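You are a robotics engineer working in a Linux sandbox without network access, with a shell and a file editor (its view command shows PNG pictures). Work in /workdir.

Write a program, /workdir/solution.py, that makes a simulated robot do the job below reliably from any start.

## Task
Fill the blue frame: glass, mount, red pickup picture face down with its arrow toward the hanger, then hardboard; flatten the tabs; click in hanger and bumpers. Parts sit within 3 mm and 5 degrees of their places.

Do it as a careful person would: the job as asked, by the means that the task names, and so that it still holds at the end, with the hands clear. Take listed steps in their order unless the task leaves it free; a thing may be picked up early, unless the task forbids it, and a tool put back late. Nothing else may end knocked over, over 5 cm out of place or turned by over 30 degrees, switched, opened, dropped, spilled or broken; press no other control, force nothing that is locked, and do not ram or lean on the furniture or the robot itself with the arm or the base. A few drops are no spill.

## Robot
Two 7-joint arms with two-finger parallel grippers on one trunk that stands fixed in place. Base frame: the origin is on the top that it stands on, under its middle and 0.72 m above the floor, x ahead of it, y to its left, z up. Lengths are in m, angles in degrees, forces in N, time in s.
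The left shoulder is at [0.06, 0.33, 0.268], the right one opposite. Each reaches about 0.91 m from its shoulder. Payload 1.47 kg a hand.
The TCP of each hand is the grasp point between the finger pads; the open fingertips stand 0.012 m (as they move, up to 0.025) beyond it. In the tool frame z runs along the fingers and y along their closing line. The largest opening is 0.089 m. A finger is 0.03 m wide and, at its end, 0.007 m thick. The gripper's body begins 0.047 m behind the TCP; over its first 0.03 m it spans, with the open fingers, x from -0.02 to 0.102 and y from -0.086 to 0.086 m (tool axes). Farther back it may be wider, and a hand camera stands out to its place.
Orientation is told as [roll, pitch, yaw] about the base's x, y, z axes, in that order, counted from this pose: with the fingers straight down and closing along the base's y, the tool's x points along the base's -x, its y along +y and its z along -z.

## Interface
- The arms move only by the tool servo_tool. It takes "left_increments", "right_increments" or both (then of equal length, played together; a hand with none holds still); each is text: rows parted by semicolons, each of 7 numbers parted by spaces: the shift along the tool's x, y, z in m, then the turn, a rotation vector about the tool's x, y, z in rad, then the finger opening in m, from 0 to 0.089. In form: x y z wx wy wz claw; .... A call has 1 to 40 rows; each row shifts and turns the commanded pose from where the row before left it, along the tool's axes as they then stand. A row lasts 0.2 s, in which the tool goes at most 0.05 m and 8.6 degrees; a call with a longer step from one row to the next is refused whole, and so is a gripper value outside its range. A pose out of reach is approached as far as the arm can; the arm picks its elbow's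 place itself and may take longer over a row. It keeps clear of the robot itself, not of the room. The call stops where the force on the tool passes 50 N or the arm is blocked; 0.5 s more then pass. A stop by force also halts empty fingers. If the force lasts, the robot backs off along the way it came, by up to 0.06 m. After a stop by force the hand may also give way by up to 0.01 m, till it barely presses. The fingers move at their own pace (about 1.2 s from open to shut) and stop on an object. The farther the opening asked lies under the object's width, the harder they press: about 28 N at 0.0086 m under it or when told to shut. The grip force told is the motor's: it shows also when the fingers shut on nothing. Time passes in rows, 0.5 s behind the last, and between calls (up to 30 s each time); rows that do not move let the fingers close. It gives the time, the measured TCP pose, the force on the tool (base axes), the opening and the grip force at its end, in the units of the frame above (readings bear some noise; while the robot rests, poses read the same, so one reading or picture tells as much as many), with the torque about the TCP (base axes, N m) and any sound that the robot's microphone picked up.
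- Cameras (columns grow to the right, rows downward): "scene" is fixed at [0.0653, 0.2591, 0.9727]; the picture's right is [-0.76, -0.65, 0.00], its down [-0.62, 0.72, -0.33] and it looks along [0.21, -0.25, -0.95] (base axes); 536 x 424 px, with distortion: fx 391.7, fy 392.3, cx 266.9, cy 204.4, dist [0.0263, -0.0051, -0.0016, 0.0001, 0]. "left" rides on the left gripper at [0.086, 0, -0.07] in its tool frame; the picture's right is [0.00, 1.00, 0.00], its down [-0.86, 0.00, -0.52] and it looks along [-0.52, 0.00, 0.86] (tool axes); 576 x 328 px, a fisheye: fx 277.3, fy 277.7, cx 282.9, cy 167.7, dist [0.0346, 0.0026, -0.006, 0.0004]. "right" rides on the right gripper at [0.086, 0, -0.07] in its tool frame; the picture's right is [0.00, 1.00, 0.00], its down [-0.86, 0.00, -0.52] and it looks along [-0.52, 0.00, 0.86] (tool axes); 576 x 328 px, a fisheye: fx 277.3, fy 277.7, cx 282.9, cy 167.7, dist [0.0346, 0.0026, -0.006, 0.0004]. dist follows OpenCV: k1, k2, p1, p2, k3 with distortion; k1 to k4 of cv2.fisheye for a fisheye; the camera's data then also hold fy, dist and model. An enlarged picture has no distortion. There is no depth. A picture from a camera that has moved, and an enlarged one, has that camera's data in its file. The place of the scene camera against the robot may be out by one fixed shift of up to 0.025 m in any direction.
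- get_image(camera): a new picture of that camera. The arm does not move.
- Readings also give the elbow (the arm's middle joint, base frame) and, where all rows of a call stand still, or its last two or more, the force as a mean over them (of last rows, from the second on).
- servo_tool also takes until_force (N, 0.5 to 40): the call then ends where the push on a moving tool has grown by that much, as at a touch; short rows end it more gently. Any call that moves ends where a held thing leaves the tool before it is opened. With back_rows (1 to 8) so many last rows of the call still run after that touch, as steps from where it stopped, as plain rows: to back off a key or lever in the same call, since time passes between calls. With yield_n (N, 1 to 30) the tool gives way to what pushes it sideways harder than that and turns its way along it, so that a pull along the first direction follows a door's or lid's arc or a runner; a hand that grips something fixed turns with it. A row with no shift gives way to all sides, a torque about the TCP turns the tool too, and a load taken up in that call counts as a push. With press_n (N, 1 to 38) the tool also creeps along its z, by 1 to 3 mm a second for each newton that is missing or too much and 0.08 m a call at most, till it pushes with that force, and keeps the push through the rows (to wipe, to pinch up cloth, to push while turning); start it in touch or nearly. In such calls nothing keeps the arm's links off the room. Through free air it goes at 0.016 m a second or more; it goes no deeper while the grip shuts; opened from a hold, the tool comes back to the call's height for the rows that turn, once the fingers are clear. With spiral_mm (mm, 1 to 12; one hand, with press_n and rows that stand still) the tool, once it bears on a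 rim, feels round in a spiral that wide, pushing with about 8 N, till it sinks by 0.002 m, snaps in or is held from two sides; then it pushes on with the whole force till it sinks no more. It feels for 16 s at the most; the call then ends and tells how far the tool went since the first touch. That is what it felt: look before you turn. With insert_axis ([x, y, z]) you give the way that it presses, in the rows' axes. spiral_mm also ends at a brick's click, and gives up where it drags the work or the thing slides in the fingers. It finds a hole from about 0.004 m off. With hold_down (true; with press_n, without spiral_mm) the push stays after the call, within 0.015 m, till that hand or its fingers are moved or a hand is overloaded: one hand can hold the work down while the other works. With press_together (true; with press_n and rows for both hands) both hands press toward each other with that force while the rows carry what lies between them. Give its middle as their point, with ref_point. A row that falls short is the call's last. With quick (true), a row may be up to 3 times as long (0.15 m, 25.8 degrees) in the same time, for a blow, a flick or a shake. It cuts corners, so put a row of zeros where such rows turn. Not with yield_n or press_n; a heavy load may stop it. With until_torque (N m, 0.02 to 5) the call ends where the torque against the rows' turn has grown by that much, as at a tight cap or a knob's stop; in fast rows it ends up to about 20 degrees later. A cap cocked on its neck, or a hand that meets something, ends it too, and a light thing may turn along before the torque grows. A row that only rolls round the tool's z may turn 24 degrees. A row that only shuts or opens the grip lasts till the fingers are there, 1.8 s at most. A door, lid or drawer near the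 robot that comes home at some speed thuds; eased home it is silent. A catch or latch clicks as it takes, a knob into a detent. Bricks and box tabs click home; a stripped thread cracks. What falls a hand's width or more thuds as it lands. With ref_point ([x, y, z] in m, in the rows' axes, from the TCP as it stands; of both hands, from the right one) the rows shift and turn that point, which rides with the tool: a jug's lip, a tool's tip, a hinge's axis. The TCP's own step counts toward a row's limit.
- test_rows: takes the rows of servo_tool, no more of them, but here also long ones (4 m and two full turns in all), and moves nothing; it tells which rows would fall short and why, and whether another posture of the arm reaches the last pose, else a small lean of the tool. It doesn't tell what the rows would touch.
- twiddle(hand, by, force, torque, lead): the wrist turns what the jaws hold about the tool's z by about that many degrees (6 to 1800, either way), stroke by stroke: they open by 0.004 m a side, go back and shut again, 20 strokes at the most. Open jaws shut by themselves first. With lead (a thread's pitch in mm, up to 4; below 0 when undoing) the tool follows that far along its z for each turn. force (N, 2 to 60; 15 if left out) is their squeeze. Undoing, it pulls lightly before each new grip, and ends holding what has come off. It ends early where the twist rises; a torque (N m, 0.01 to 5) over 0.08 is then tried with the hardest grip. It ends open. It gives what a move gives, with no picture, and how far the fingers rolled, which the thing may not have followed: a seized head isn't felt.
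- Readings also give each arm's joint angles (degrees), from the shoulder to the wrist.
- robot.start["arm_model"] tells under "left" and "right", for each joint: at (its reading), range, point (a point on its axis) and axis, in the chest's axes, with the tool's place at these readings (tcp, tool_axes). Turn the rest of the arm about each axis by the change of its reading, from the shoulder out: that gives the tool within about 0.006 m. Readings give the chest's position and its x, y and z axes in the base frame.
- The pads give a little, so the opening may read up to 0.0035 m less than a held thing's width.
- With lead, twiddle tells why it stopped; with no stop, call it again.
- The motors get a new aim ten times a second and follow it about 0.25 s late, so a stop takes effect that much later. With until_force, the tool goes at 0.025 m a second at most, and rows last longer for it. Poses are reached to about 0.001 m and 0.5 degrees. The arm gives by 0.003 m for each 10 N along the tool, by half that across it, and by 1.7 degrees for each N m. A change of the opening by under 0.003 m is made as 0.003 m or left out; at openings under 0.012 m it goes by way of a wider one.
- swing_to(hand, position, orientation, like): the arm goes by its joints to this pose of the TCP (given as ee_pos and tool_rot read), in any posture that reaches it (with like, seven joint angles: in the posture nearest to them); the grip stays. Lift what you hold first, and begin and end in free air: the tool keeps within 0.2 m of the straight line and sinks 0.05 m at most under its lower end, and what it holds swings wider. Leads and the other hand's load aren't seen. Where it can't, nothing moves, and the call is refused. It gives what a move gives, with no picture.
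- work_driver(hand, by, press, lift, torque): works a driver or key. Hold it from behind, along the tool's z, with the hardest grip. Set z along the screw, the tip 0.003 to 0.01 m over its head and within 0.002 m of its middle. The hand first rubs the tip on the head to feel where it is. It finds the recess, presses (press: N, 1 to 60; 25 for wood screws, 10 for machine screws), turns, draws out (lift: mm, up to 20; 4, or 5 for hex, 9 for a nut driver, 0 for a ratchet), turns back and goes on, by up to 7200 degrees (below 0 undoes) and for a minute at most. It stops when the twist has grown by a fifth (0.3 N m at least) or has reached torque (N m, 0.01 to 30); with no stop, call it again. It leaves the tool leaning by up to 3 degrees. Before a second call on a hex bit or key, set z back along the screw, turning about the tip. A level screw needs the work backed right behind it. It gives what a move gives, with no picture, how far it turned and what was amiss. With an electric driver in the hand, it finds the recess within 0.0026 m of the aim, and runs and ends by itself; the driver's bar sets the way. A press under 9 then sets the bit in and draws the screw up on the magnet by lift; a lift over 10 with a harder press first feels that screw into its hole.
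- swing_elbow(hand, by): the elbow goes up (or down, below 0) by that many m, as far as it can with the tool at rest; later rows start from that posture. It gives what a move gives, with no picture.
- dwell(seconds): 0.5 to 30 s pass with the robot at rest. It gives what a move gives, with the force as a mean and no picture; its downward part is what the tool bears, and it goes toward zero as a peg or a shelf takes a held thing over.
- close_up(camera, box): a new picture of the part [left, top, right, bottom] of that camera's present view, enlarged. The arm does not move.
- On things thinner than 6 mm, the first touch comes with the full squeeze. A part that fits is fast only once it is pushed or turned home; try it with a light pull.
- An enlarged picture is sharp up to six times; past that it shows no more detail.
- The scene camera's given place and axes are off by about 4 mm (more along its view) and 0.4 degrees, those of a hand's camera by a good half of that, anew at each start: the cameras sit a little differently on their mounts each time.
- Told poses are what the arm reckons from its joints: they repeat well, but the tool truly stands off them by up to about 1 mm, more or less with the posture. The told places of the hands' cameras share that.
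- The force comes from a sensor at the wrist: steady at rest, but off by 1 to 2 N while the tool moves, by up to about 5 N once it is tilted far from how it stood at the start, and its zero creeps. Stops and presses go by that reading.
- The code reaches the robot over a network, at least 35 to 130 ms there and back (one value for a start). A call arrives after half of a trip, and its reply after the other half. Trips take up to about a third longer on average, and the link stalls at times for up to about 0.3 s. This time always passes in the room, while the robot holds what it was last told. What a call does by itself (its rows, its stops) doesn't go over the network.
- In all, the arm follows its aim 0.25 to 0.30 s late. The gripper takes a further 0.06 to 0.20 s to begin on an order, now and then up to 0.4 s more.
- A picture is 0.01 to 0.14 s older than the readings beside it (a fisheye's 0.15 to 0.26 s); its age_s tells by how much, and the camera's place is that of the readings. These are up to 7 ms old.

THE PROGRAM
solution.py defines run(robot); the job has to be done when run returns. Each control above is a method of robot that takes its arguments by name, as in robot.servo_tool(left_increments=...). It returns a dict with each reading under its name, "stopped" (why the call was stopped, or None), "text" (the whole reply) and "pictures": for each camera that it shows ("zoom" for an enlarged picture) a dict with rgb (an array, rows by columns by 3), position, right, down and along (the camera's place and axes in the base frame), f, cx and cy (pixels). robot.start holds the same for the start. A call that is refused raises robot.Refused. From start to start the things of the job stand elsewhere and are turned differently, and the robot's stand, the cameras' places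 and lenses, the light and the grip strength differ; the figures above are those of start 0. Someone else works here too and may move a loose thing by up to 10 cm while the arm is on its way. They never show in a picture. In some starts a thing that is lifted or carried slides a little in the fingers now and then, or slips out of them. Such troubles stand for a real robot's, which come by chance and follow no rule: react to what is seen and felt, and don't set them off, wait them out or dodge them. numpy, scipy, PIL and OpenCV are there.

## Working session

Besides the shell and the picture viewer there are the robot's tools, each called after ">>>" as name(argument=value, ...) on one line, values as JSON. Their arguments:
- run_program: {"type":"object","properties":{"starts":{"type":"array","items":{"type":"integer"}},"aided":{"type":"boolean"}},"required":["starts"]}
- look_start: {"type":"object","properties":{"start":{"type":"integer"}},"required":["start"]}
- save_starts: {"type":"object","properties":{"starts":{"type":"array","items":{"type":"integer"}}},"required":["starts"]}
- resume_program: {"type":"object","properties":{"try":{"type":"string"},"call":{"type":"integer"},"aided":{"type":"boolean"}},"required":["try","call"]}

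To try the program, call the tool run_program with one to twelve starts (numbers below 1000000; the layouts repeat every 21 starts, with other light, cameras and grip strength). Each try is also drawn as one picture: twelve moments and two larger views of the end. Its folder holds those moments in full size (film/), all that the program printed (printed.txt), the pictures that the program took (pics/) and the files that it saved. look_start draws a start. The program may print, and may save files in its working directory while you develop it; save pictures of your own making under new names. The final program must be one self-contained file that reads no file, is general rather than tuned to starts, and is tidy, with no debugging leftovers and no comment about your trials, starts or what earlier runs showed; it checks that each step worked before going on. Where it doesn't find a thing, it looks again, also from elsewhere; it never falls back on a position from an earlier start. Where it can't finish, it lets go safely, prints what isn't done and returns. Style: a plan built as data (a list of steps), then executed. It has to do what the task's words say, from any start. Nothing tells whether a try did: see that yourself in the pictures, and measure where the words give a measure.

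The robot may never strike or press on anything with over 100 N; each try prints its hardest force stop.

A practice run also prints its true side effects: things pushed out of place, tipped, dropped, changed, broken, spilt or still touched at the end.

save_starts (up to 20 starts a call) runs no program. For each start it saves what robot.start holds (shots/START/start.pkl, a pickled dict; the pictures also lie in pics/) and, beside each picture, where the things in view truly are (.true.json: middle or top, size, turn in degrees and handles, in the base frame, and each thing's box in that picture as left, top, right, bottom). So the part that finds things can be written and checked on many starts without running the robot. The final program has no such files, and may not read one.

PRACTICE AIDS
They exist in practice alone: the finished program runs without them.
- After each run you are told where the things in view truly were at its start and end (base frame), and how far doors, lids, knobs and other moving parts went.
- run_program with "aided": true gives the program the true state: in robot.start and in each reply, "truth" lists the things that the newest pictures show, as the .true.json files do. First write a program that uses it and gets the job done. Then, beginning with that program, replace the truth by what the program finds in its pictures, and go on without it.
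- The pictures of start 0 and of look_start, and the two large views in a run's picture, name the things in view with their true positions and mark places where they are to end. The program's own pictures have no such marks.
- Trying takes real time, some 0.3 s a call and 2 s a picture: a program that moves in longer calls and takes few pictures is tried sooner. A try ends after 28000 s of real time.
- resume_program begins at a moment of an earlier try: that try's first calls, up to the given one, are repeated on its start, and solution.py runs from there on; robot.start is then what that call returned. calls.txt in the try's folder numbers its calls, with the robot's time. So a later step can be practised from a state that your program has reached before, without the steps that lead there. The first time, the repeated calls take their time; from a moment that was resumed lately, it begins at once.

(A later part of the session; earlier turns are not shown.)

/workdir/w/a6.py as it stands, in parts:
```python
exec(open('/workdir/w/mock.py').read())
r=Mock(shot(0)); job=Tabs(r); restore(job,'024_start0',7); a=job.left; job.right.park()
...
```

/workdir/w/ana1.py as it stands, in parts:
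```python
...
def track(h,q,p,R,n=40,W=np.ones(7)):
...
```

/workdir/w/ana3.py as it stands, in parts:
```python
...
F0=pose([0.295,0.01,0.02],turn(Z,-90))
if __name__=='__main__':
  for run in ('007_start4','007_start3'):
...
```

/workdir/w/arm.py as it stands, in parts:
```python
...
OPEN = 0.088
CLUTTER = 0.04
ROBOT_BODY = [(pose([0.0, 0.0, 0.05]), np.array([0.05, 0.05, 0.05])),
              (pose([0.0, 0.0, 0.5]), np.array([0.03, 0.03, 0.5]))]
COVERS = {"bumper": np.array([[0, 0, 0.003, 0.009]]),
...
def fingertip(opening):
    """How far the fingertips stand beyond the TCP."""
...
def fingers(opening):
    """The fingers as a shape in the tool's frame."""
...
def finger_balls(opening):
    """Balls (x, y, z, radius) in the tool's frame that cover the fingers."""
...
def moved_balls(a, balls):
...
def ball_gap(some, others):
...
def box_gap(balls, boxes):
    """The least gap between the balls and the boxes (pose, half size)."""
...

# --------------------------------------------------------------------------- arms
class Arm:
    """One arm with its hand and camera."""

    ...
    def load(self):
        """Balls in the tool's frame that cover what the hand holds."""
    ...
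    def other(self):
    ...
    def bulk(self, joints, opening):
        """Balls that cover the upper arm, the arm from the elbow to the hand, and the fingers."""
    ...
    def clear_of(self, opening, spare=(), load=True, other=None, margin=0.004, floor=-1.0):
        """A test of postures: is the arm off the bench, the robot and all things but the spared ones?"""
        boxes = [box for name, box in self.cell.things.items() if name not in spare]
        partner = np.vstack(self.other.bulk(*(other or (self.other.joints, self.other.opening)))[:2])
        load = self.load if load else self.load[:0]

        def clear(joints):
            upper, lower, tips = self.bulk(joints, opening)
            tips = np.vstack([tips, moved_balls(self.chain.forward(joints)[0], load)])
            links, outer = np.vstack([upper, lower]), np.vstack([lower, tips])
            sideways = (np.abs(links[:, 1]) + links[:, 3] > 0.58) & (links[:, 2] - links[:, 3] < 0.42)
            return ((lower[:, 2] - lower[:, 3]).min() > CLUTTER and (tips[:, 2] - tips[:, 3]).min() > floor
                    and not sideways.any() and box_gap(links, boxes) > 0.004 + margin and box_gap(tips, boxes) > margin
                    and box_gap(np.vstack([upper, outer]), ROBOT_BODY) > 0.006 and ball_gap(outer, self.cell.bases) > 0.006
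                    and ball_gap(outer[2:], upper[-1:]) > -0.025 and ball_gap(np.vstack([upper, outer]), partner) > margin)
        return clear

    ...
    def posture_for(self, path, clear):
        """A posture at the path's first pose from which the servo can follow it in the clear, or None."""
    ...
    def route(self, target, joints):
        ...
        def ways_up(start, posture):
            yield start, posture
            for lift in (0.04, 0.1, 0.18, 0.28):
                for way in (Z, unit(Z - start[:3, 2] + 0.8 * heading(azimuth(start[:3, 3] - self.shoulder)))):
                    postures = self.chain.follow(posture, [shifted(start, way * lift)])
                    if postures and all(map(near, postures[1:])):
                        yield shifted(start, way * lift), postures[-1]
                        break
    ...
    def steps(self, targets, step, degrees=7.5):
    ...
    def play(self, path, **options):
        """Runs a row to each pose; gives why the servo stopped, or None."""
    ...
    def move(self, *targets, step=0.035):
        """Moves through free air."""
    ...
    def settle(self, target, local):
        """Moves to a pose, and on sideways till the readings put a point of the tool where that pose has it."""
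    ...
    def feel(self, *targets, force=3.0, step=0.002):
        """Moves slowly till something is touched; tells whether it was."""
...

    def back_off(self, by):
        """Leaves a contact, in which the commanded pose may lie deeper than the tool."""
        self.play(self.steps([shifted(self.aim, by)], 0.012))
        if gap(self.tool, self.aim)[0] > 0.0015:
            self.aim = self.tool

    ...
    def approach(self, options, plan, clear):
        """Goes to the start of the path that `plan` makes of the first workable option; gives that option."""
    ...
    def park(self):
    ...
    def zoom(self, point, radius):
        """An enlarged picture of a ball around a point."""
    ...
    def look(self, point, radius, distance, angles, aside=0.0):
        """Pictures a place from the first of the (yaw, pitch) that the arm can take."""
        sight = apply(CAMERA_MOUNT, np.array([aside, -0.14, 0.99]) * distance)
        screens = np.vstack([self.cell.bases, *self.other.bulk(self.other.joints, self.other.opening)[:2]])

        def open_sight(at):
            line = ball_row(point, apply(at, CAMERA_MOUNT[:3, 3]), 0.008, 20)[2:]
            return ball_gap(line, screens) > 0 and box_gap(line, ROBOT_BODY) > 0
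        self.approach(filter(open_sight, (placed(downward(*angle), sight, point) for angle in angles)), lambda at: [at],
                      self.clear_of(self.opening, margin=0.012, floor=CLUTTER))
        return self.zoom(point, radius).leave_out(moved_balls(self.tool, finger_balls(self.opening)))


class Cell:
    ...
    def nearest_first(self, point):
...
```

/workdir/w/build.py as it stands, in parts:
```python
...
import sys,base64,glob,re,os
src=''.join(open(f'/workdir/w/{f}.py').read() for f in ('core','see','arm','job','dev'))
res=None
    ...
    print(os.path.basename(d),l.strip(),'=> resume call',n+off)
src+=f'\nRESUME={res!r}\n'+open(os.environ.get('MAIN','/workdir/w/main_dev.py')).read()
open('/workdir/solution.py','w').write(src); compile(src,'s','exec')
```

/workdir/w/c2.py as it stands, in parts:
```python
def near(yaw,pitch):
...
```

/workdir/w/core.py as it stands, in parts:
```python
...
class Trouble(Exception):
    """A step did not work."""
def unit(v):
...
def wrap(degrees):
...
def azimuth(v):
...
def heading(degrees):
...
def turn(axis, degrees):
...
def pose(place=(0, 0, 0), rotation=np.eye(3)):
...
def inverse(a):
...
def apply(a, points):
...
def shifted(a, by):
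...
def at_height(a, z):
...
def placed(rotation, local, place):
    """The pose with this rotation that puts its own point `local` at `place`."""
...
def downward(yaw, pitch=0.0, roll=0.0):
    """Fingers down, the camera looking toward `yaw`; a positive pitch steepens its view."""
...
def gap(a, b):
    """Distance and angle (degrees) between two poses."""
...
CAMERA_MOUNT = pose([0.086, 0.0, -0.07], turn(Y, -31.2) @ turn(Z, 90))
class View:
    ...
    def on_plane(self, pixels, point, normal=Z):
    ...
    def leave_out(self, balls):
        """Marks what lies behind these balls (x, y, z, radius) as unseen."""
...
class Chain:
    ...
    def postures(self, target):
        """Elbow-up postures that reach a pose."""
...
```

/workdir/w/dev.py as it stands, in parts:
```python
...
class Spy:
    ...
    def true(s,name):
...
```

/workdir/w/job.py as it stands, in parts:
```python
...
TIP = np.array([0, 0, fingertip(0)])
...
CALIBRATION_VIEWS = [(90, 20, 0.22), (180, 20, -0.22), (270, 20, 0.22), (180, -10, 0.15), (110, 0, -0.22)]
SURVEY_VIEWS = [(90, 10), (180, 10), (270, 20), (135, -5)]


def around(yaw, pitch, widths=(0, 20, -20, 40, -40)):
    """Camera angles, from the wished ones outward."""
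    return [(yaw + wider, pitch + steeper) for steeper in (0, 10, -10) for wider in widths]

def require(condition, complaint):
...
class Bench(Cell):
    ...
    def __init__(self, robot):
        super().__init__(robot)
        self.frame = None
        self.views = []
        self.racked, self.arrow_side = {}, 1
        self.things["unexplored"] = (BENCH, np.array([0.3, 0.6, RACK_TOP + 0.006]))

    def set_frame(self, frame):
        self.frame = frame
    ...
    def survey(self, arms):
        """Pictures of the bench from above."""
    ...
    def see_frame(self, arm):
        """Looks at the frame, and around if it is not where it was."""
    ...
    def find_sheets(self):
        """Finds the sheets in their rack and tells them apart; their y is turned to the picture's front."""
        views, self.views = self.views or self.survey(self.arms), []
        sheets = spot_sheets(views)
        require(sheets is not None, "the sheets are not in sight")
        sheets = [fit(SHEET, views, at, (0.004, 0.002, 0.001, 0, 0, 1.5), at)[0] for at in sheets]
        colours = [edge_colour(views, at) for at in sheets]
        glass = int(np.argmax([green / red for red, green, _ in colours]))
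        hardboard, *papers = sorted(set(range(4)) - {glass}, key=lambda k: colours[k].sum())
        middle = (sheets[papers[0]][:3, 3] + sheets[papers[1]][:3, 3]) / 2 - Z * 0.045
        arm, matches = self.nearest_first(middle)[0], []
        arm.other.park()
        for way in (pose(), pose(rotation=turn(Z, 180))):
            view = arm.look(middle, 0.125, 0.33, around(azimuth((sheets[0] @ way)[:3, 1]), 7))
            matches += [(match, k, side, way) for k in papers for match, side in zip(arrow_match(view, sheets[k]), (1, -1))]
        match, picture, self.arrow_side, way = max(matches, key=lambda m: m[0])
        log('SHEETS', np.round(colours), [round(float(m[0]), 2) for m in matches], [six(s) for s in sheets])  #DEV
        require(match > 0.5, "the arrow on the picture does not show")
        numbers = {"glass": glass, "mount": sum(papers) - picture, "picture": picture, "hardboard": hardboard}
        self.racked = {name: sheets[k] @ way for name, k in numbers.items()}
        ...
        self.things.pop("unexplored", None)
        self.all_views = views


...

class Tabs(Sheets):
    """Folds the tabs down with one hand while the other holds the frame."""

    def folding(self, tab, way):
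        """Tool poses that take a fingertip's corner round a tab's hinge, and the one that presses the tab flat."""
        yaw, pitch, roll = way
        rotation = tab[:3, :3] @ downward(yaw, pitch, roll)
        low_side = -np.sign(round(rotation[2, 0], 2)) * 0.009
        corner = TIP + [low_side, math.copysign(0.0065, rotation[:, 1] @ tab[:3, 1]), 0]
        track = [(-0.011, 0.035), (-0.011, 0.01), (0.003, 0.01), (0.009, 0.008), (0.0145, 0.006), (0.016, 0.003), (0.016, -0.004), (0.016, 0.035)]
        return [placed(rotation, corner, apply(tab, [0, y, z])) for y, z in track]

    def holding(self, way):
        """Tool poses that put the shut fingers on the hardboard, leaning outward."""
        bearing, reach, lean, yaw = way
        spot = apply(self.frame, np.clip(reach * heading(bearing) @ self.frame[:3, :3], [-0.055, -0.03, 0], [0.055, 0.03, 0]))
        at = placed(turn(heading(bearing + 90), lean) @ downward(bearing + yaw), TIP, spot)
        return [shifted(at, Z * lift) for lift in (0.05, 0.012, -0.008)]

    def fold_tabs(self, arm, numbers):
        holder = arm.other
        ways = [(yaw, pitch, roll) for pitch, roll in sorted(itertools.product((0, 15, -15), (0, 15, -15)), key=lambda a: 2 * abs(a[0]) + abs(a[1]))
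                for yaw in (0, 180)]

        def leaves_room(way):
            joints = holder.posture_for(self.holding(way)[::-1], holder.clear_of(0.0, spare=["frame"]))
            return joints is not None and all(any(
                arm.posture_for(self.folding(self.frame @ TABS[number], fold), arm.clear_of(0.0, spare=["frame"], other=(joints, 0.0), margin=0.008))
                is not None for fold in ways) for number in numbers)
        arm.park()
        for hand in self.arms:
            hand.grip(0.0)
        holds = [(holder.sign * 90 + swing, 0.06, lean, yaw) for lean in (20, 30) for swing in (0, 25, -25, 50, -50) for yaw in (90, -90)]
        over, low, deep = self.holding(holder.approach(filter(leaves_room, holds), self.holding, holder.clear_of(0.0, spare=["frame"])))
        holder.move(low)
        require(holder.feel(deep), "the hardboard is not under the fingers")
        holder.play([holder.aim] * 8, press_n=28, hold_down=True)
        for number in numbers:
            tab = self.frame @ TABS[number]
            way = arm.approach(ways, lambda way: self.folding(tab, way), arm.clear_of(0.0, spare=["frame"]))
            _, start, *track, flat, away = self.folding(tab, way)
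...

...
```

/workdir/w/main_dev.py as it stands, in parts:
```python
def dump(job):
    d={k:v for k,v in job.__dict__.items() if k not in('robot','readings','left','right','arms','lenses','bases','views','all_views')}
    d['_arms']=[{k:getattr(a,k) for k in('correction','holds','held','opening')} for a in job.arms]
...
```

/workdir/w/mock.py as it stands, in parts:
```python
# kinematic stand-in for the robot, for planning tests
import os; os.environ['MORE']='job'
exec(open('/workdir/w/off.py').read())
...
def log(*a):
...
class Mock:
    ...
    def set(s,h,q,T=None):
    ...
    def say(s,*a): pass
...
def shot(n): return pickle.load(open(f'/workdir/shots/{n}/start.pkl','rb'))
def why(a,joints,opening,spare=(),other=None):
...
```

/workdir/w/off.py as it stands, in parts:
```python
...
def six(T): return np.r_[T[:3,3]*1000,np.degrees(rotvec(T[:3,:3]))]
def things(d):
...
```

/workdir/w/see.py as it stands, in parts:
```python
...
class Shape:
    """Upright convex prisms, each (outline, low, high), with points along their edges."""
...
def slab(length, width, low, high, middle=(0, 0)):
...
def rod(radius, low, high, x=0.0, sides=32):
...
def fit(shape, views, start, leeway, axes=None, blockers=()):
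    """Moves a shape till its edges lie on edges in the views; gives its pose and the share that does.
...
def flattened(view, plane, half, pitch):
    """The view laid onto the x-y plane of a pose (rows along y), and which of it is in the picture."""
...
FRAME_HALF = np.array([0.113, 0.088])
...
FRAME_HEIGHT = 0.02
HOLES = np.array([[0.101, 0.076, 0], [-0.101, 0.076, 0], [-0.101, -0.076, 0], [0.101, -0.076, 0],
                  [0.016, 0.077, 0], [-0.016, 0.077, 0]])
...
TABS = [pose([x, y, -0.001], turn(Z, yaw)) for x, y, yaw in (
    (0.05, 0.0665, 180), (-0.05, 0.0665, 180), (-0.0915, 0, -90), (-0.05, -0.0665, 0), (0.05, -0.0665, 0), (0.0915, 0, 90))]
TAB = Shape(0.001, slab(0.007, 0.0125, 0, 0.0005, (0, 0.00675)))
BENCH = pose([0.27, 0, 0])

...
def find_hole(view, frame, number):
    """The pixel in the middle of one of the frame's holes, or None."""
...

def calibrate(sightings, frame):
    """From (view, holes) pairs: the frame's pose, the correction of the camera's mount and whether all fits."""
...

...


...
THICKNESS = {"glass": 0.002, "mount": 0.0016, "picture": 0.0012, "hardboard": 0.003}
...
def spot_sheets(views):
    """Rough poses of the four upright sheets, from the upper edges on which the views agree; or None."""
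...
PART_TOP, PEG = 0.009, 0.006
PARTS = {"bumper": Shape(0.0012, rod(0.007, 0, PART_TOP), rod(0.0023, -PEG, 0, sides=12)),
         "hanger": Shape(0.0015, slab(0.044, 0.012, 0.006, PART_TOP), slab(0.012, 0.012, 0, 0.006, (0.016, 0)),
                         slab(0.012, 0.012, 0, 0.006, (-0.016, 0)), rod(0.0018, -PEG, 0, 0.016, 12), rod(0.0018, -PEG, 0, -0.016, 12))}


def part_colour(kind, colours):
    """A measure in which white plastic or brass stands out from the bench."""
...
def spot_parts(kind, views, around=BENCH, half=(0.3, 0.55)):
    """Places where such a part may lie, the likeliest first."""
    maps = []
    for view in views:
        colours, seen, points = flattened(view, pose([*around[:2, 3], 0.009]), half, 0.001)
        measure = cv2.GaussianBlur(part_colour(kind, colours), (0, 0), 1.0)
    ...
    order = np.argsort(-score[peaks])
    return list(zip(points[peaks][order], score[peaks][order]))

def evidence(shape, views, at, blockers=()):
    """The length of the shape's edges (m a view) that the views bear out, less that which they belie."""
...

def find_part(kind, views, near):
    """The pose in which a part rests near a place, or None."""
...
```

```bash
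cd /workdir; python - <<'E'
s=open('w/see.py').read()
i=s.index('def find_part(')
s=s[:i]+'''def rest_axes(part, roll):
    """Axes in a part's middle whose z points away from what the part rests on."""
    return part @ pose([0, 0, 0.004], turn(X, -roll))


def find_part(kind, views, near):
    """How a part rests near a place: its roll (0 on its pegs, 90 on its side, 180 on its back) and pose; or None."""
    spots = spot_parts(kind, views, pose(near), (0.035, 0.035))
    if not spots:
        return None
    spot = min(spots, key=lambda spot: np.linalg.norm(spot[0][:2] - near[:2]) / spot[1] ** 2)[0]
    ends, sides, half = ([0], range(0, 360, 45), 0.007) if kind == "bumper" else (range(0, 180, 20), range(0, 360, 20), 0.006)
    found = []
    for roll, height, yaws in ((0, PEG, ends), (180, PART_TOP, ends), (90, half, sides)):
        for yaw in yaws:
            start = at_height(placed(turn(Z, yaw) @ turn(X, roll), [0, 0, 0.004], spot), near[2] + height + 0.002)
            at = fit(PARTS[kind], views, start, (0.005, 0.005, 0.003, 0, 0, yaws[-1] / len(yaws) / 2))[0]
            found.append((evidence(PARTS[kind], views, at), roll, at))
    support, roll, at = max(found, key=lambda f: f[0])
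    log('FOUND', kind, roll, at[:3, 3] * 1000, round(azimuth(at[:3, 0])), {r: round(1000 * max(f[0] for f in found if f[1] == r)) for r in (0, 90, 180)})  #DEV
    return (roll, at) if support > LEAST_EVIDENCE[kind] else None
'''
s=s.replace('''def part_colour(''','''LEAST_EVIDENCE = {"bumper": 0.02, "hanger": 0.06}


def part_colour(''').replace('''rod(0.0018, -PEG, 0, -0.016, 12))}


LEAST''','''rod(0.0018, -PEG, 0, -0.016, 12))}
LEAST''')
s=s.replace('''pose([*around[:2, 3], 0.009]), half, 0.001)''','''pose(around[:3, 3] + Z * 0.009), half, 0.001)''')
s=s.replace('''    return list(zip(points[peaks][order], score[peaks][order]))''','''    return list(zip(points[peaks][order] - Z * 0.009, score[peaks][order]))''')
s=s.replace('''"""Places where such a part may lie, the likeliest first."""''','''"""Places on a level top where such a part may lie, with their scores, the likeliest first."""''')
open('w/see.py','w').write(s)

s=open('w/job.py').read()
i=s.index('class Tabs(')
s=s[:i]+'''class Tabs(Sheets):
    """Folds the tabs down with one hand while the other holds the frame."""

    def folding(self, number, way):
        """Tool poses that take a fingertip's corner round a tab's hinge and then down on the tab."""
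        tab = self.frame @ TABS[number]
        rotation = tab[:3, :3] @ downward(*way)
        corner = TIP + [-np.sign(round(rotation[2, 0], 2)) * 0.009, math.copysign(0.0065, rotation[:, 1] @ tab[:3, 1]), 0]
        return [placed(rotation, corner, apply(tab, [0, y, z])) for y, z in TAB_TRACK]

    def holding(self, way):
        """Tool poses that put the shut fingers on the hardboard, leaning outward."""
        bearing, lean, yaw = way
        spot = apply(self.frame, np.clip(0.06 * heading(bearing) @ self.frame[:3, :3], [-0.055, -0.03, 0], [0.055, 0.03, 0]))
        at = placed(turn(heading(bearing + 90), lean) @ downward(bearing + yaw), TIP, spot)
        return [shifted(at, Z * lift) for lift in (0.05, 0.012, -0.008)]

    def hold_frame(self, holder, numbers):
        """Presses on the hardboard so that the other hand has room at these tabs."""
        def leaves_room(way):
            joints = holder.posture_for(self.holding(way)[::-1], holder.clear_of(0.0, spare=["frame"]))
            if joints is None:
                return False
            clear = holder.other.clear_of(0.0, spare=["frame"], other=(joints, 0.0), margin=0.008)
            return all(any(holder.other.posture_for(self.folding(number, fold), clear) is not None for fold in FOLDS)
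                       for number in numbers)
        ways = [(holder.sign * 90 + swing, lean, yaw) for lean in (20, 30) for swing in (0, 25, -25, 50, -50) for yaw in (90, -90)]
        holder.grip(0.0)
        _, low, deep = self.holding(holder.approach(filter(leaves_room, ways), self.holding, holder.clear_of(0.0, spare=["frame"])))
        holder.move(low)
        require(holder.feel(deep), "the hardboard is not under the fingers")
        holder.bear_down(HOLDING_FORCE)

    def fold_tab(self, arm, number):
        way = arm.approach(FOLDS, lambda way: self.folding(number, way), arm.clear_of(0.0, spare=["frame"]))
        _, start, *track, flat, away = self.folding(number, way)
        arm.move(start, step=0.012)
        arm.play(arm.steps(track, 0.003))
        for force in (20, 38):
            require(arm.feel(flat), "a tab is not under the fingers")
            arm.bear_down(force)
            arm.back_off(track[-1][:3, 3] - arm.aim[:3, 3])
            arm.feel(flat, force=2.5)
            height = arm.tool[2, 3] - flat[2, 3] + TAB_TRACK[-2][1]
            log('TAB', number, way, force, round(height * 1000, 1), arm.other.force)  #DEV
            arm.move(track[-1])
            if height < 0.002:
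                self.folded.add(number)
                break
        arm.move(away)

    def check_tabs(self):
        """Keeps as folded only those tabs that show on the hardboard."""
        arm = self.right
        arm.other.park()
        arm.grip(OPEN)
        view = self.see_frame(arm)
        log('TABS', [round(float(tab_contrast(view, self.frame @ tab)), 2) for tab in TABS])  #DEV
        self.folded = {number for number in self.folded if tab_contrast(view, self.frame @ TABS[number]) > 0.2}

    def flatten_tabs(self):
        order = sorted(range(len(TABS)), key=lambda number: (self.frame @ TABS[number])[1, 3])
        for arm, numbers in ((self.left, order[3:]), (self.right, order[:3])):
            self.check_tabs()
            numbers = [number for number in numbers if number not in self.folded]
            if numbers:
                arm.park()
                arm.grip(0.0)
                self.hold_frame(arm.other, numbers)
                for number in numbers:
                    self.fold_tab(arm, number)
                arm.other.back_off(Z * 0.06)
        self.check_tabs()
        self.robot.say('tab', 'frame')  #DEV
        require(len(self.folded) == len(TABS), "not all tabs lie flat")
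'''
s=s.replace('''SURVEY_VIEWS = [(90, 10), (180, 10), (270, 20), (135, -5)]
''','''SURVEY_VIEWS = [(90, 10), (180, 10), (270, 20), (135, -5)]
HOLDING_FORCE = 28
# The way of a fingertip's leading corner, as (inward, up) from a tab's hinge, and the hand's (yaw, pitch, roll) for it.
TAB_TRACK = [(-0.011, 0.035), (-0.011, 0.01), (0.003, 0.01), (0.009, 0.008), (0.017, 0.007), (0.017, 0.011), (0.017, -0.006), (0.017, 0.035)]
FOLDS = [(yaw, pitch, roll) for pitch in (0, 15, -15) for roll in (0, 15, -15) for yaw in (0, 180)]
''')
s=s.replace('''        self.racked, self.arrow_side = {}, 1
''','''        self.racked, self.arrow_side = {}, 1
        self.folded, self.seated = set(), set()
        self.spots, self.barren = None, []
''')
s=s.replace('''        views, self.views = self.views or self.survey(self.arms), []
        sheets = spot_sheets(views)''','''        views = self.views = self.views or self.survey(self.arms)
        sheets = spot_sheets(views)''')
s=s.replace('''        self.all_views = views
''','')
open('w/job.py','w').write(s)

s=open('w/see.py').read()
s=s.replace('''def calibrate(sightings''','''def tab_contrast(view, tab):
    """How much the place where a flat tab ends differs from the hardboard on both sides of it."""
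    shade = np.log(flattened(view, tab @ pose([0, 0.008, 0]), (0.012, 0.002), 0.0005)[0] + 20).mean(0)
    return min(np.linalg.norm(shade[21:28].mean(0) - side.mean(0)) for side in (shade[:8], shade[-8:]))


def calibrate(sightings''')
s=s.replace('''TAB = Shape(0.001, slab(0.007, 0.0125, 0, 0.0005, (0, 0.00675)))
''','')
open('w/see.py','w').write(s)

s=open('w/arm.py').read()
s=s.replace('''    def back_off(self, by):''','''    def bear_down(self, force):
        """From a touch, pushes straight down till the hand bears that force."""
        start, idle = self.aim, self.force[2]
        for _ in range(6):
            missing = force + idle - self.force[2]
            if missing < 3 or start[2, 3] - self.aim[2, 3] > 0.025:
                break
            if self.play(self.steps([shifted(self.aim, -Z * missing / STIFFNESS)], 0.002)):
                raise Trouble(f"the {self.side} hand pushed too hard")

    def back_off(self, by):''')
s=s.replace('''CLUTTER = 0.04
''','''CLUTTER = 0.04
STIFFNESS = 3600
''')
s=s.replace('''        return self.zoom(point, radius).leave_out(moved_balls(self.tool, finger_balls(self.opening)))''','''        return self.zoom(point, radius).leave_out(np.vstack([moved_balls(self.tool, finger_balls(self.opening)), screens]))''')
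open('w/arm.py','w').write(s)
E
cat > w/parts.py <<'E'


# How a part is pinched, by its roll: the hand's yaws, the point between the fingertips, its width there and the opening.
PINCHES = {("bumper", 0): (range(0, 360, 30), (0, 0, 0.0015), 0.014, 0.028),
           ("bumper", 90): ((90, -90), (0, -0.004, -0.0165), 0.0046, 0.022),
           ("bumper", 180): (range(0, 360, 30), (0, 0, 0.001), 0.0046, 0.012),
           ("hanger", 0): ((0, 180), (0, 0, 0.0015), 0.012, 0.028),
           ("hanger", 90): ((90, -90), (0, -0.003, 0.0045), 0.044, 0.056),
           ("hanger", 180): ((90, -90), (0, 0, 0.006), 0.044, 0.056)}
# The hand's pitch, and where along the fingers' width the part then sits.
LEANS = [(0, 0), (0, 0.009), (0, -0.009), (-15, 0.01), (15, -0.01), (-30, 0.011), (30, -0.011)]
MEETINGS = [(0.33, 0, 0.13), (0.38, 0, 0.2), (0.42, 0, 0.28)]
# Each seat's kind of part, its place in the frame, the number of its holes and a way along the wood.
SEATS = {"hanger": ("hanger", HOLES[4:].mean(0), (4, 5), X),
         **{f"bumper {k + 1}": ("bumper", HOLES[k], (k,), -X * np.sign(HOLES[k, 0])) for k in range(4)}}
PEG_SEARCH = [0 * X] + [radius * heading(angle) for radius, step in ((0.0011, 90), (0.002, 45)) for angle in range(0, 360, step)]


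def pinches(kind, roll, leans=LEANS):
    """Tool poses, in a part's frame, at which the fingers can close on it."""
    yaws, point, width, _ = PINCHES[kind, roll]
    return [placed(turn(X, -roll) @ downward(yaw, pitch), [offset, 0, fingertip(width)], point)
            for pitch, offset in (leans[:1] if (kind, roll) == ("bumper", 90) else leans) for yaw in yaws]


def drawn_back(tool, distance):
    return tool @ pose(-Z * distance)


class Parts(Tabs):
    """Clicks the hanger and the bumpers into the frame."""

    def list_parts(self):
        """Notes where the loose parts may lie."""
        views, self.views = self.views or self.survey(self.arms), []
        fixtures = [box for name, box in self.things.items() if name.startswith("slot")] + ROBOT_BODY
        taken = [(self.frame @ pose(SEATS[name][1]), np.array([0.022 * (name == "hanger"), 0, 0])) for name in self.seated]
        self.things = {name: box for name, box in self.things.items() if not name.startswith("loose")}
        self.spots = {}
        for kind in PARTS:
            def likelihood(spot):
                ball, on_frame = np.array([[*spot[0], 0.012]]), np.all(np.abs(apply(inverse(self.frame), spot[0])[:2]) < FRAME_HALF)
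                possible = box_gap(ball, fixtures + taken) > 0 and ball_gap(ball, self.bases) > -0.008 and on_frame == (spot[0][2] > 0.01)
                return possible * spot[1] * 0.5 ** sum(np.linalg.norm(spot[0] - place) < 0.02 for place in self.barren)
            spots = sorted(spot_parts(kind, views) + spot_parts(kind, views, self.frame, (0.14, 0.14)), key=likelihood, reverse=True)
            missing = sum(seat[0] == kind for name, seat in SEATS.items() if name not in self.seated)
            self.spots[kind] = [place for place, _ in filter(likelihood, spots[:missing])]
            log('SPOTS', kind, [(np.round(s[0] * 1000).astype(int).tolist(), round(float(likelihood(s)), 2)) for s in spots[:missing + 2]])  #DEV
            for k, place in enumerate(self.spots[kind]):
                self.things[f"loose {kind} {k}"] = (pose(place), np.array([0.005, 0.005, 0.015]))

    def examine(self, arm, kind, spot):
        """Looks at a spot from three sides; gives the roll and pose of the part there, or None."""
        arm.other.park()
        arm.grip(OPEN)
        views, first = [], azimuth(spot - arm.shoulder) + 180
        for pitch in (0, -15, 0):
            def novelty(yaw):
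                return min([110] + [abs(wrap(yaw - azimuth(view.camera[:3, 2]))) for view in views]) - 0.1 * abs(wrap(yaw - first))
            yaws = sorted(range(0, 360, 15), key=novelty, reverse=True)
            views.append(arm.look(spot + Z * 0.008, 0.04, 0.19, [(yaw, pitch + steeper) for yaw in yaws for steeper in (0, 15)]))
        return find_part(kind, views, spot)

    def take(self, arm, kind, roll, part, options, blockers=()):
        """Closes a hand on a part that lies on the bench or in the other hand."""
        _, _, width, opening = PINCHES[kind, roll]
        spare = [name for name, (at, _) in self.things.items() if name == "frame" and part[2, 3] > FRAME_HEIGHT
                 or name.startswith("loose") and gap(at_height(at, 0), at_height(part, 0))[0] < 0.018]
        arm.grip(opening)
        for _ in range(4):
            pinch = arm.approach(options, lambda pinch: [drawn_back(part @ pinch, back) for back in (0.045, 0)], arm.clear_of(opening, spare, margin=0.002))
            view, hands = arm.zoom(part[:3, 3], 0.04), [*blockers, (fingers(opening), arm.tool)]
            leeway = (0.003, 0.003, 0, 0, 0, 0 if kind == "bumper" and roll != 90 else 3)
            seen, share = fit(PARTS[kind], [view], part, leeway, rest_axes(part, roll), hands)
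            log('HOVER', kind, round(share, 2), round(1000 * evidence(PARTS[kind], [view], seen, hands)), six(inverse(part) @ seen))  #DEV
            require(evidence(PARTS[kind], [view], seen, hands) > 0.5 * LEAST_EVIDENCE[kind], f"the {kind} is no longer there")
            part, grip = seen, seen @ pinch
            arm.move(drawn_back(grip, 0.022))
            arm.feel(grip)
            log('DOWN', six(inverse(grip) @ arm.tool))  #DEV
            if apply(inverse(arm.tool), grip[:3, 3])[2] < 0.0032:
                break
            arm.move(drawn_back(grip, 0.045))
            options = [other for other in options if gap(other, pinch)[0] > 0.005 or abs(other[:3, 1] @ pinch[:3, 1]) < 0.8]
        else:
            raise Trouble(f"something is in the fingers' way at the {kind}")
        arm.grip(0.0)
        log('WIDTH', arm.width * 1000)  #DEV
        if abs(arm.width - width) > 0.002:
            arm.grip(opening)
            raise Trouble(f"the fingers did not close on the {kind}")
        arm.holds, arm.held = kind, inverse(arm.tool) @ part
        arm.held[1, 3] = 0
        for name in spare:
            if name != "frame":
                del self.things[name]

    def check_part(self, arm):
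        """Measures how the part sits in the fingers; gives the camera's line of sight to it."""
        part = arm.tool @ arm.held
        view, hand = arm.zoom(part[:3, 3], 0.03), [(fingers(arm.width), arm.tool)]
        axes = pose(apply(part, [0, 0, 0.004]), arm.tool[:3, :3])
        seen, share = fit(PARTS[arm.holds], [view], part, (0.003, 0.0004, 0.001, 0, 4, 0), axes, hand)
        log('HELD', arm.holds, round(share, 2), round(1000 * evidence(PARTS[arm.holds], [view], seen, hand)), six(inverse(axes) @ seen @ inverse(part) @ axes))  #DEV
        require(share > 0.3, f"the {arm.holds} does not show in the fingers")
        arm.held = inverse(arm.tool) @ seen
        return unit(seen[:3, 3] - view.eye)

    def fetch_part(self, kind):
        if self.spots is None or not self.spots[kind]:
            self.list_parts()
        spots, self.spots = self.spots, None
        require(spots[kind], f"no {kind} is in sight")
        spot = spots[kind].pop(0)
        arms = self.nearest_first(spot)
        found = self.examine(arms[0], kind, spot)
        self.robot.say(kind)  #DEV
        if found is None:
            self.barren.append(spot)
            raise Trouble(f"no {kind} is where one seemed to be")
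        roll, part = found
        options = pinches(kind, roll)
        self.take(arms[0], kind, roll, part, options)
        self.spots = spots
        arms[0].move(drawn_back(arms[0].aim, 0.045), step=0.012)
        return arms[0]

    def meeting(self, giver):
        """Where the giver can hold its part out so that the other hand gets it by the head: pose, posture and pinches."""
        taker, kind = giver.other, giver.holds
        opening = PINCHES[kind, 0][3]
        for place, lean, twist in itertools.product(MEETINGS, (45, 60, 30, 90, 75), (0, 180, 90, -90)):
            tool = placed(downward(-90 * giver.sign, -lean) @ turn(Z, twist), giver.held[:3, 3], place)
            part = tool @ giver.held
            if part[2, 2] < -0.1 or part[1, 2] * taker.sign < 0.3:
                continue
            joints = giver.posture_for([tool, drawn_back(tool, 0.06)], giver.clear_of(giver.width))
            if joints is not None:
                clear = taker.clear_of(opening, other=(joints, giver.width), margin=0.008)
                options = [pinch for pinch in pinches(kind, 0, LEANS[:1])
                           if taker.posture_for([drawn_back(part @ pinch, back) for back in (0.045, 0)], clear) is not None]
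                if options:
                    return tool, options
        raise Trouble(f"the hands find no way to pass the {kind} on")

    def hand_over(self, giver):
        """Passes a part to the other hand, which takes it by the head."""
        taker, kind = giver.other, giver.holds
        taker.park()
        self.check_part(giver)
        tool, options = self.meeting(giver)
        giver.approach([tool], lambda at: [at, drawn_back(at, 0.06)], giver.clear_of(giver.width))
        self.check_part(giver)
        self.take(taker, kind, 0, giver.tool @ giver.held, options, [(fingers(giver.width), giver.tool)])
        giver.grip(giver.width + 0.014)
        giver.holds = None
        giver.move(drawn_back(giver.aim, 0.06), step=0.015)
        giver.park()
        return taker

    def seat(self, name, yaw):
        return self.frame @ pose(SEATS[name][1], turn(Z, yaw))

    def inserting(self, arm, name, yaw):
        """Tool poses: to see the hole from, over the wood beside it, over the hole, home, and drawn back."""
        home = self.seat(name, yaw) @ inverse(arm.held)
        over = shifted(home, Z * (PEG + 0.004))
        peek = shifted(home, Z * 0.03 - 0.012 * heading(azimuth(home[:3, 0])))
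        return [peek, shifted(over, self.frame[:3, :3] @ SEATS[name][3] * 0.008), over, home, drawn_back(home, 0.04)]

    def find_seat(self, arm, name):
        """Shifts the frame's pose so that the seat's nearest hole lies where the hand's camera sees it."""
        eye = apply(inverse(self.frame) @ arm.tool, CAMERA_MOUNT[:3, 3])
        number = min(SEATS[name][2], key=lambda number: np.linalg.norm(HOLES[number] - eye))
        hole = apply(self.frame, HOLES[number])
        view = arm.zoom(hole, 0.03)
        pixel = find_hole(view, self.frame, number)
        require(pixel is not None, f"the hole for the {name} does not show")
        log('HOLE', (view.on_plane(pixel, hole) - hole) * 1000)  #DEV
        self.set_frame(shifted(self.frame, view.on_plane(pixel, hole) - hole))

    def insert(self, arm, name):
        """Lets the held part's pegs down into their holes, and leaves it there."""
        kind = arm.holds
        opening = PINCHES[kind, 0][3]
        self.see_frame(arm)
        self.check_part(arm)
        yaws = sorted(PINCHES[kind, 0][0], key=lambda yaw: gap(arm.aim, self.inserting(arm, name, yaw)[0])[1])
        yaw = arm.approach(yaws, lambda yaw: self.inserting(arm, name, yaw), arm.clear_of(opening, spare=["frame"], load=False))
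        self.find_seat(arm, name)
        sight = self.check_part(arm)
        _, beside, over, _, _ = self.inserting(arm, name, yaw)
        arm.move(shifted(beside, Z * 0.006))
        require(arm.feel(shifted(beside, -Z * 0.012), force=2), f"the {kind} does not come down on the frame")
        level = arm.tool[2, 3]
        error = level - (over[2, 3] - 0.004)
        arm.held = inverse(arm.tool) @ shifted(arm.tool @ arm.held, -error * sight / sight[2])
        arm.move(shifted(arm.aim, Z * 0.004))
        _, _, over, home, away = self.inserting(arm, name, yaw)
        log('LEVEL', round(error * 1000, 1))  #DEV
        for slip in PEG_SEARCH:
            arm.settle(shifted(over, slip), apply(arm.held, [0, 0, -PEG]))
            miss = (apply(arm.tool @ arm.held, [0, 0, -PEG]) - self.seat(name, yaw)[:3, 3]) * 1000  #DEV
            arm.feel(at_height(arm.aim, home[2, 3]))
            log('PEG', slip[:2] * 1000, miss[:2], round((level - arm.tool[2, 3]) * 1000, 1), arm.force)  #DEV
            if level - arm.tool[2, 3] > 0.003:
                break
            arm.move(at_height(arm.aim, over[2, 3]))
        else:
            raise Trouble(f"the {kind} does not go into its seat")
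        arm.grip(opening)
        arm.holds = None
        arm.move(away, step=0.012)

    def press_home(self, arm, name):
        """Presses on a part that stands in its seat till it clicks."""
        def plan(yaw):
            return [placed(downward(yaw), TIP, apply(self.seat(name, 0), Z * (PART_TOP + lift))) for lift in (0.025, 0.008, -0.004)]
        kind, clicks = SEATS[name][0], self.clicks
        yaws = sorted(azimuth(self.frame[:3, 0]) + np.array(PINCHES[kind, 0][0]), key=lambda yaw: gap(arm.aim, plan(yaw)[0])[1])
        arm.grip(0.0)
        over, low, deep = plan(arm.approach(yaws, plan, arm.clear_of(0.0, spare=["frame"])))
        arm.move(low)
        require(arm.feel(deep), f"the {name} is not in its seat")
        log('TOP', round((arm.tool[2, 3] - deep[2, 3] - 0.004) * 1000, 1))  #DEV
        for force in (30, 44):
            arm.bear_down(force)
            log('PRESS', force, arm.force, self.clicks - clicks)  #DEV
            if self.clicks > clicks:
                break
        arm.back_off(over[:3, 3] - arm.aim[:3, 3])
        self.robot.say(kind, 'frame')  #DEV
        require(self.clicks > clicks, f"the {name} does not click")

    def click_in(self, name):
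        kind = SEATS[name][0]
        arm = next((arm for arm in self.arms if arm.holds == kind), None) or self.fetch_part(kind)
        if arm.held[2, 2] > -0.7:
            arm = self.hand_over(arm)
        self.insert(arm, name)
        self.press_home(arm, name)
        self.seated.add(name)
E
sed -i "s/('core','see','arm','job','dev')/('core','see','arm','job','parts','dev')/" w/build.py
sed -i "s/os.environ\['MORE'\]='job'/os.environ['MORE']='job parts'/" w/mock.py
python - <<'E'
s=open('/workdir/w/main_dev.py').read()
i=s.index('JOB=')
s=s[:i]+'''JOB=Parts
STEPS=[('find_frame',),('calibrate','right'),('calibrate','left'),('find_sheets',),('list_parts',)]+[('lay_sheet',n) for n in THICKNESS]+[('flatten_tabs',)]+[('click_in',n) for n in SEATS]
'''
s=s.replace("'views','all_views')","'views')")
open('/workdir/w/main_dev.py','w').write(s)
E
cat > w/m1.py <<'E'
# planning feasibility of the parts for all layouts
exec(open('/workdir/w/mock.py').read())
import json
def truths(n):
    T={}
    for m in (n,n+21):
      for f in glob.glob(f'/workdir/shots/{m}/pics/*.true.json'):
        d=json.load(open(f)); d=d['things'] if isinstance(d,dict) else d
        for t in d: T[(t['name'],tuple(t['centre']))]=t
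      if sum('bumper' in k[0] for k in T)>=4 and any('hanger' in k[0] for k in T): break
    return list(T.values())
def world(n):
    T=truths(n); job=Parts(Mock(shot(n))); job.things.pop('unexplored')
    f=[t for t in T if 'frame' in t['name']][0]; job.set_frame(pose([*f['centre'][:2],0.02],turn(Z,f['yaw']+180)))
    for k,x in enumerate((0.332,0.294,0.256,0.218)): job.things['slot %d'%k]=(pose([x,0.285,0],turn(Z,90)),np.array([0.065,0.022,0.028]))
    for a in job.arms: a.park()
    return job,T
if __name__=='__main__':
  for n in map(int,sys.argv[1:]) if sys.argv[1:] else range(21):
    job,T=world(n); P=[t for t in T if 'hanger' in t['name']][:1]+[t for t in T if 'bumper' in t['name']][:4]
    for k,t in enumerate(P): job.things['loose %d'%k]=(pose([*t['centre'][:2],0]),np.array([0.005,0.005,0.015]))
    out=[]; t0=time.time()
    for k,(t,name) in enumerate(zip(P,SEATS)):
        kind=t['name'].split()[1]; c=np.array(t['centre'])
        for flip in ((0,180) if t['tilt']==90 else (0,)):
            roll=t['tilt']; part=placed(turn(Z,t['yaw']+flip)@turn(X,roll),[0,0,0.0015],c); stage='look'
            try:
                a=job.nearest_first(c)[0]; a.holds=a.other.holds=None; a.other.park(); a.grip(OPEN)
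                a.look=lambda point,radius,distance,angles,aside=0,a=a:(setattr(a,'zoom',lambda *x:type('V',(),dict(leave_out=lambda s,b:s,camera=a.tool@CAMERA_MOUNT))()),Arm.look(a,point,radius,distance,angles,aside))[1]
                seen=[]; find_part=lambda kind,views,spot:seen.extend(round(azimuth(v.camera[:3,2])) for v in views)
                job.examine(a,kind,c*[1,1,0])
                stage='pick'; op=PINCHES[kind,roll][3]; a.grip(op); opts=pinches(kind,roll)
                p=a.approach(opts,lambda p:[drawn_back(part@p,b) for b in (.045,0)],a.clear_of(op,['loose %d'%k],margin=0.002))
                i=[o is p for o in opts].index(True)//len(PINCHES[kind,roll][0])
                a.grip(PINCHES[kind,roll][2]); a.holds,a.held=kind,inverse(p); m=''
                if roll:
                    stage='meet'; tool,opts=job.meeting(a); a.approach([tool],lambda at:[at,drawn_back(at,.06)],a.clear_of(a.width)); part2=tool@a.held; b=a.other; b.grip(0.028)
                    stage='take'; p=b.approach(opts,lambda p:[drawn_back(part2@p,x) for x in (.045,0)],b.clear_of(0.028,margin=0.002)); b.holds,b.held=kind,inverse(p); b.grip(0.013)
                    m='z%.2f'%part2[2,3]; stage='leave'; a.holds=None; a.grip(a.width+.014); a.move(drawn_back(a.aim,.06)); a.park(); a=b
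                for nm in ([name] if kind=='hanger' else list(SEATS)[1:] if i else [name]):
                    stage='insert '+nm; a.look=None
                    a.approach(PINCHES[kind,0][0],lambda yaw:job.inserting(a,nm,yaw),a.clear_of(0.028,spare=['frame'],load=False))
                a.holds=None; a.grip(0.0); stage='press'
                a.approach(azimuth(job.frame[:3,0])+np.array(PINCHES[kind,0][0]),lambda yaw:[placed(downward(yaw),TIP,apply(job.seat(name,0),Z*(PART_TOP+l))) for l in (.025,-.004)],a.clear_of(0.0,spare=['frame']))
                spread=min(abs(wrap(x-y)) for x,y in itertools.combinations(seen,2))
                out.append('%s%d%s%s'%(kind[0],i,m,'' if spread>60 else '(%d)'%spread))
            except Trouble as e: out.append('FAIL %s %s %s r%d'%(kind,stage,c[:2],roll))
        del job.things['loose %d'%k]
    print(n,out,'%.0fs'%(time.time()-t0),flush=True)
E
(python w/m1.py 0 1 2 3 4 5 6 7 8 9 10 > w/m1a.txt 2>&1 &) ; python w/m1.py 11 12 13 14 15 16 17 18 19 20 > w/m1b.txt 2>&1; sleep 20; cat w/m1a.txt w/m1b.txt
```

```text
0 ['FAIL hanger meet [ 0.39 -0.16] r90', 'FAIL hanger meet [ 0.39 -0.16] r90', 'b1', 'b0', 'FAIL bumper look [ 0.13 -0.29] r0', 'b0'] 3s
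1 ['FAIL hanger meet [0.12 0.07] r90', 'h0z0.13', 'b0', 'b6', 'b0', 'b0'] 5s
2 ['h3z0.13', 'FAIL hanger meet [ 0.25 -0.34] r90', 'b0', 'b0', 'b0', 'b0'] 4s
3 ['FAIL hanger look [ 0.13 -0.25] r90', 'FAIL hanger look [ 0.13 -0.25] r90', 'b0', 'b0', 'b0', 'b0'] 2s
4 ['h3z0.13', 'h1z0.13', 'b0', 'b6', 'b3', 'b6'] 6s
5 ['h3z0.13', 'FAIL hanger meet [ 0.26 -0.33] r90', 'b0', 'b0', 'b0', 'b0'] 4s
6 ['h0z0.13', 'FAIL hanger meet [0.13 0.  ] r90', 'b3', 'b0', 'b0', 'b0'] 5s
7 ['FAIL hanger meet [ 0.37 -0.3 ] r90', 'FAIL hanger meet [ 0.37 -0.3 ] r90', 'b0', 'b0', 'b0', 'b0'] 4s
arm:275: UserWarning: Gimbal lock detected. Setting third angle to zero since it is not possible to uniquely determine all angles.
arm:245: UserWarning: Gimbal lock detected. Setting third angle to zero since it is not possible to uniquely determine all angles.
arm:188: UserWarning: Gimbal lock detected. Setting third angle to zero since it is not possible to uniquely determine all angles.
8 ['h6z0.13', 'h6z0.13', 'b0z0.13', 'b0', 'b0', 'b0'] 5s
Traceback (most recent call last):
  File "/workdir/w/m1.py", line 20, in <module>
    job,T=world(n); P=[t for t in T if 'hanger' in t['name']][:1]+[t for t in T if 'bumper' in t['name']][:4]
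          ~~~~~^^^
  File "/workdir/w/m1.py", line 16, in world
    for a in job.arms: a.park()
                       ~~~~~~^^
  File "arm", line 281, in park
  File "arm", line 277, in approach
Trouble: the left hand finds no free way
11 ['h3', 'b0', 'b0', 'b0', 'b0'] 2s
12 ['FAIL hanger meet [ 0.37 -0.17] r90', 'FAIL hanger meet [ 0.37 -0.17] r90', 'b0(60)', 'b0', 'b0', 'b3'] 5s
13 ['FAIL hanger meet [ 0.39 -0.27] r90', 'FAIL hanger meet [ 0.39 -0.27] r90', 'b0', 'b3', 'b3', 'b0'] 4s
14 ['FAIL hanger meet [ 0.39 -0.17] r90', 'FAIL hanger meet [ 0.39 -0.17] r90', 'b0', 'b0', 'b6', 'b3'] 5s
15 ['FAIL hanger meet [ 0.4  -0.19] r90', 'FAIL hanger meet [ 0.4  -0.19] r90', 'b0', 'b0', 'b0', 'b0'] 4s
arm:275: UserWarning: Gimbal lock detected. Setting third angle to zero since it is not possible to uniquely determine all angles.
arm:245: UserWarning: Gimbal lock detected. Setting third angle to zero since it is not possible to uniquely determine all angles.
arm:188: UserWarning: Gimbal lock detected. Setting third angle to zero since it is not possible to uniquely determine all angles.
16 ['FAIL hanger meet [0.42 0.  ] r90', 'FAIL hanger meet [0.42 0.  ] r90', 'b0z0.13', 'b3', 'b0', 'b3'] 5s
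17 ['FAIL hanger pick [ 0.12 -0.04] r90', 'FAIL hanger pick [ 0.12 -0.04] r90', 'b3', 'b1', 'b3', 'b3(15)'] 7s
18 ['FAIL hanger meet [ 0.41 -0.19] r90', 'FAIL hanger meet [ 0.41 -0.19] r90', 'b0', 'b0', 'b3', 'b2'] 6s
19 ['h6z0.13', 'FAIL hanger pick [ 0.21 -0.3 ] r90', 'b0', 'b0', 'b0', 'b0'] 4s
20 ['FAIL hanger meet [ 0.41 -0.17] r90', 'FAIL hanger meet [ 0.41 -0.17] r90', 'b0', 'b3', 'b1', 'b0'] 4s
```

```bash
cd /workdir; cat > w/m2.py <<'E'
exec(open('/workdir/w/mock.py').read())
for n in range(40):
    job=Parts(Mock(shot(n)))
    out=[]
    for a in job.arms:
        a.grip(OPEN)
        try: a.park()
        except Trouble: out.append((a.side,a.tool[:3,3],a.joints,why(a,a.joints,a.opening)))
    if out: print(n,out)
E
python w/m2.py
```

```text
9 [('left', array([0.36, 0.29, 0.34]), array([  79.6,  -55.9,  -41.1,  125.8,  -33.6,  100.2, -133.3]), {'side': -1000.0})]
31 [('left', array([0.31, 0.65, 0.26]), array([-21.4, -16.4, -27.7, 126.3,  -8.1,  68.5, 134.8]), {'side': -1000.0})]
```

```bash
cd /workdir; python - <<'E'
s=open('w/arm.py').read()
s=s.replace('''        load = self.load if load else self.load[:0]
''','''        load = self.load if load else self.load[:0]
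        beside = min(0.4, lowest_beside(np.vstack(self.bulk(self.joints, opening)[:2])) - 0.02)
''')
s=s.replace('''            sideways = (np.abs(links[:, 1]) + links[:, 3] > 0.58) & (links[:, 2] - links[:, 3] < 0.42)
''','')
s=s.replace("and not sideways.any() and","and lowest_beside(links) > beside and")
s=s.replace('''

# --------------------------------------------------------------------------- arms''','''

def lowest_beside(balls):
    """How low the balls come to the left and right of the bench's working part."""
    return np.min((balls[:, 2] - balls[:, 3])[np.abs(balls[:, 1]) + balls[:, 3] > 0.58], initial=1.0)


# --------------------------------------------------------------------------- arms''')
s=s.replace("if postures and all(map(near, postures[1:])):","if postures and (not near(posture) or all(map(near, postures[1:]))):")
open('w/arm.py','w').write(s)

s=open('w/parts.py').read()
s=s.replace('''           ("bumper", 90): ((90, -90),''','''           ("bumper", 90): ((-90,),''').replace('''           ("hanger", 90): ((90, -90),''','''           ("hanger", 90): ((-90,),''')
s=s.replace("(45, 60, 30, 90, 75)","(45, 60, 30, 88, 75)")
s=s.replace("for yaw in yaws for steeper in (0, 15)]","for yaw in yaws for steeper in (0, 15, -15, -30)]")
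open('w/parts.py','w').write(s)
s=open('w/m1.py').read()
s=s.replace("for flip in ((0,180) if t['tilt']==90 else (0,)):","for flip in ((0,180) if t['tilt']==90 and FLIP else (0,)):").replace("import json","import json\nFLIP=int(os.environ.get('FLIP',0))")
open('w/m1.py','w').write(s)
E
python w/m2.py; (python w/m1.py 0 1 2 3 4 5 6 7 8 9 10 > w/m1a.txt 2>&1 &) ; python w/m1.py 11 12 13 14 15 16 17 18 19 20 > w/m1b.txt 2>&1; sleep 5; cat w/m1a.txt w/m1b.txt
```

```text
0 ['h0z0.13', 'b1', 'b0', 'FAIL bumper pick [ 0.13 -0.29] r0', 'b0'] 4s
1 ['h6z0.13', 'b0', 'b6', 'b0', 'b0'] 5s
2 ['h3z0.13', 'b0', 'b0', 'b0', 'b0'] 3s
3 ['FAIL hanger pick [ 0.13 -0.25] r90', 'b0', 'b0', 'b0', 'b0'] 3s
4 ['h3z0.13', 'b0', 'b6', 'b3', 'b6'] 5s
5 ['h3z0.13', 'b0', 'b0', 'b0', 'b0'] 3s
6 ['h0z0.13', 'b3', 'b0', 'b0', 'b0'] 4s
7 ['h0z0.13', 'b0', 'b0', 'b0', 'b0'] 3s
8 ['FAIL hanger pick [ 0.17 -0.22] r90', 'b0z0.13', 'b0', 'b0', 'b0'] 3s
9 ['h0z0.13', 'b0', 'b0', 'b0', 'b0'] 3s
10 ['h6z0.13', 'b0', 'b0', 'b3', 'b0'] 4s
11 ['h3', 'b0', 'b0', 'b0', 'b0'] 3s
12 ['h0z0.13', 'b0', 'b0', 'b0', 'b3'] 4s
13 ['h0z0.13', 'b0', 'b3', 'b3', 'b0'] 4s
14 ['h0z0.13', 'b0', 'b0', 'b6', 'b3'] 4s
15 ['h0z0.13', 'b0', 'b0', 'b0', 'b0'] 3s
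16 ['h0z0.13', 'b0z0.13', 'b3', 'b0', 'b3'] 5s
17 ['FAIL hanger pick [ 0.12 -0.04] r90', 'b3', 'b1', 'b3', 'b3'] 5s
18 ['h0z0.13', 'b0', 'b0', 'b3', 'b2'] 4s
19 ['h6z0.13', 'b0', 'b0', 'b0', 'b0'] 3s
20 ['h0z0.13', 'b0', 'b3', 'b1', 'b0'] 4s
```

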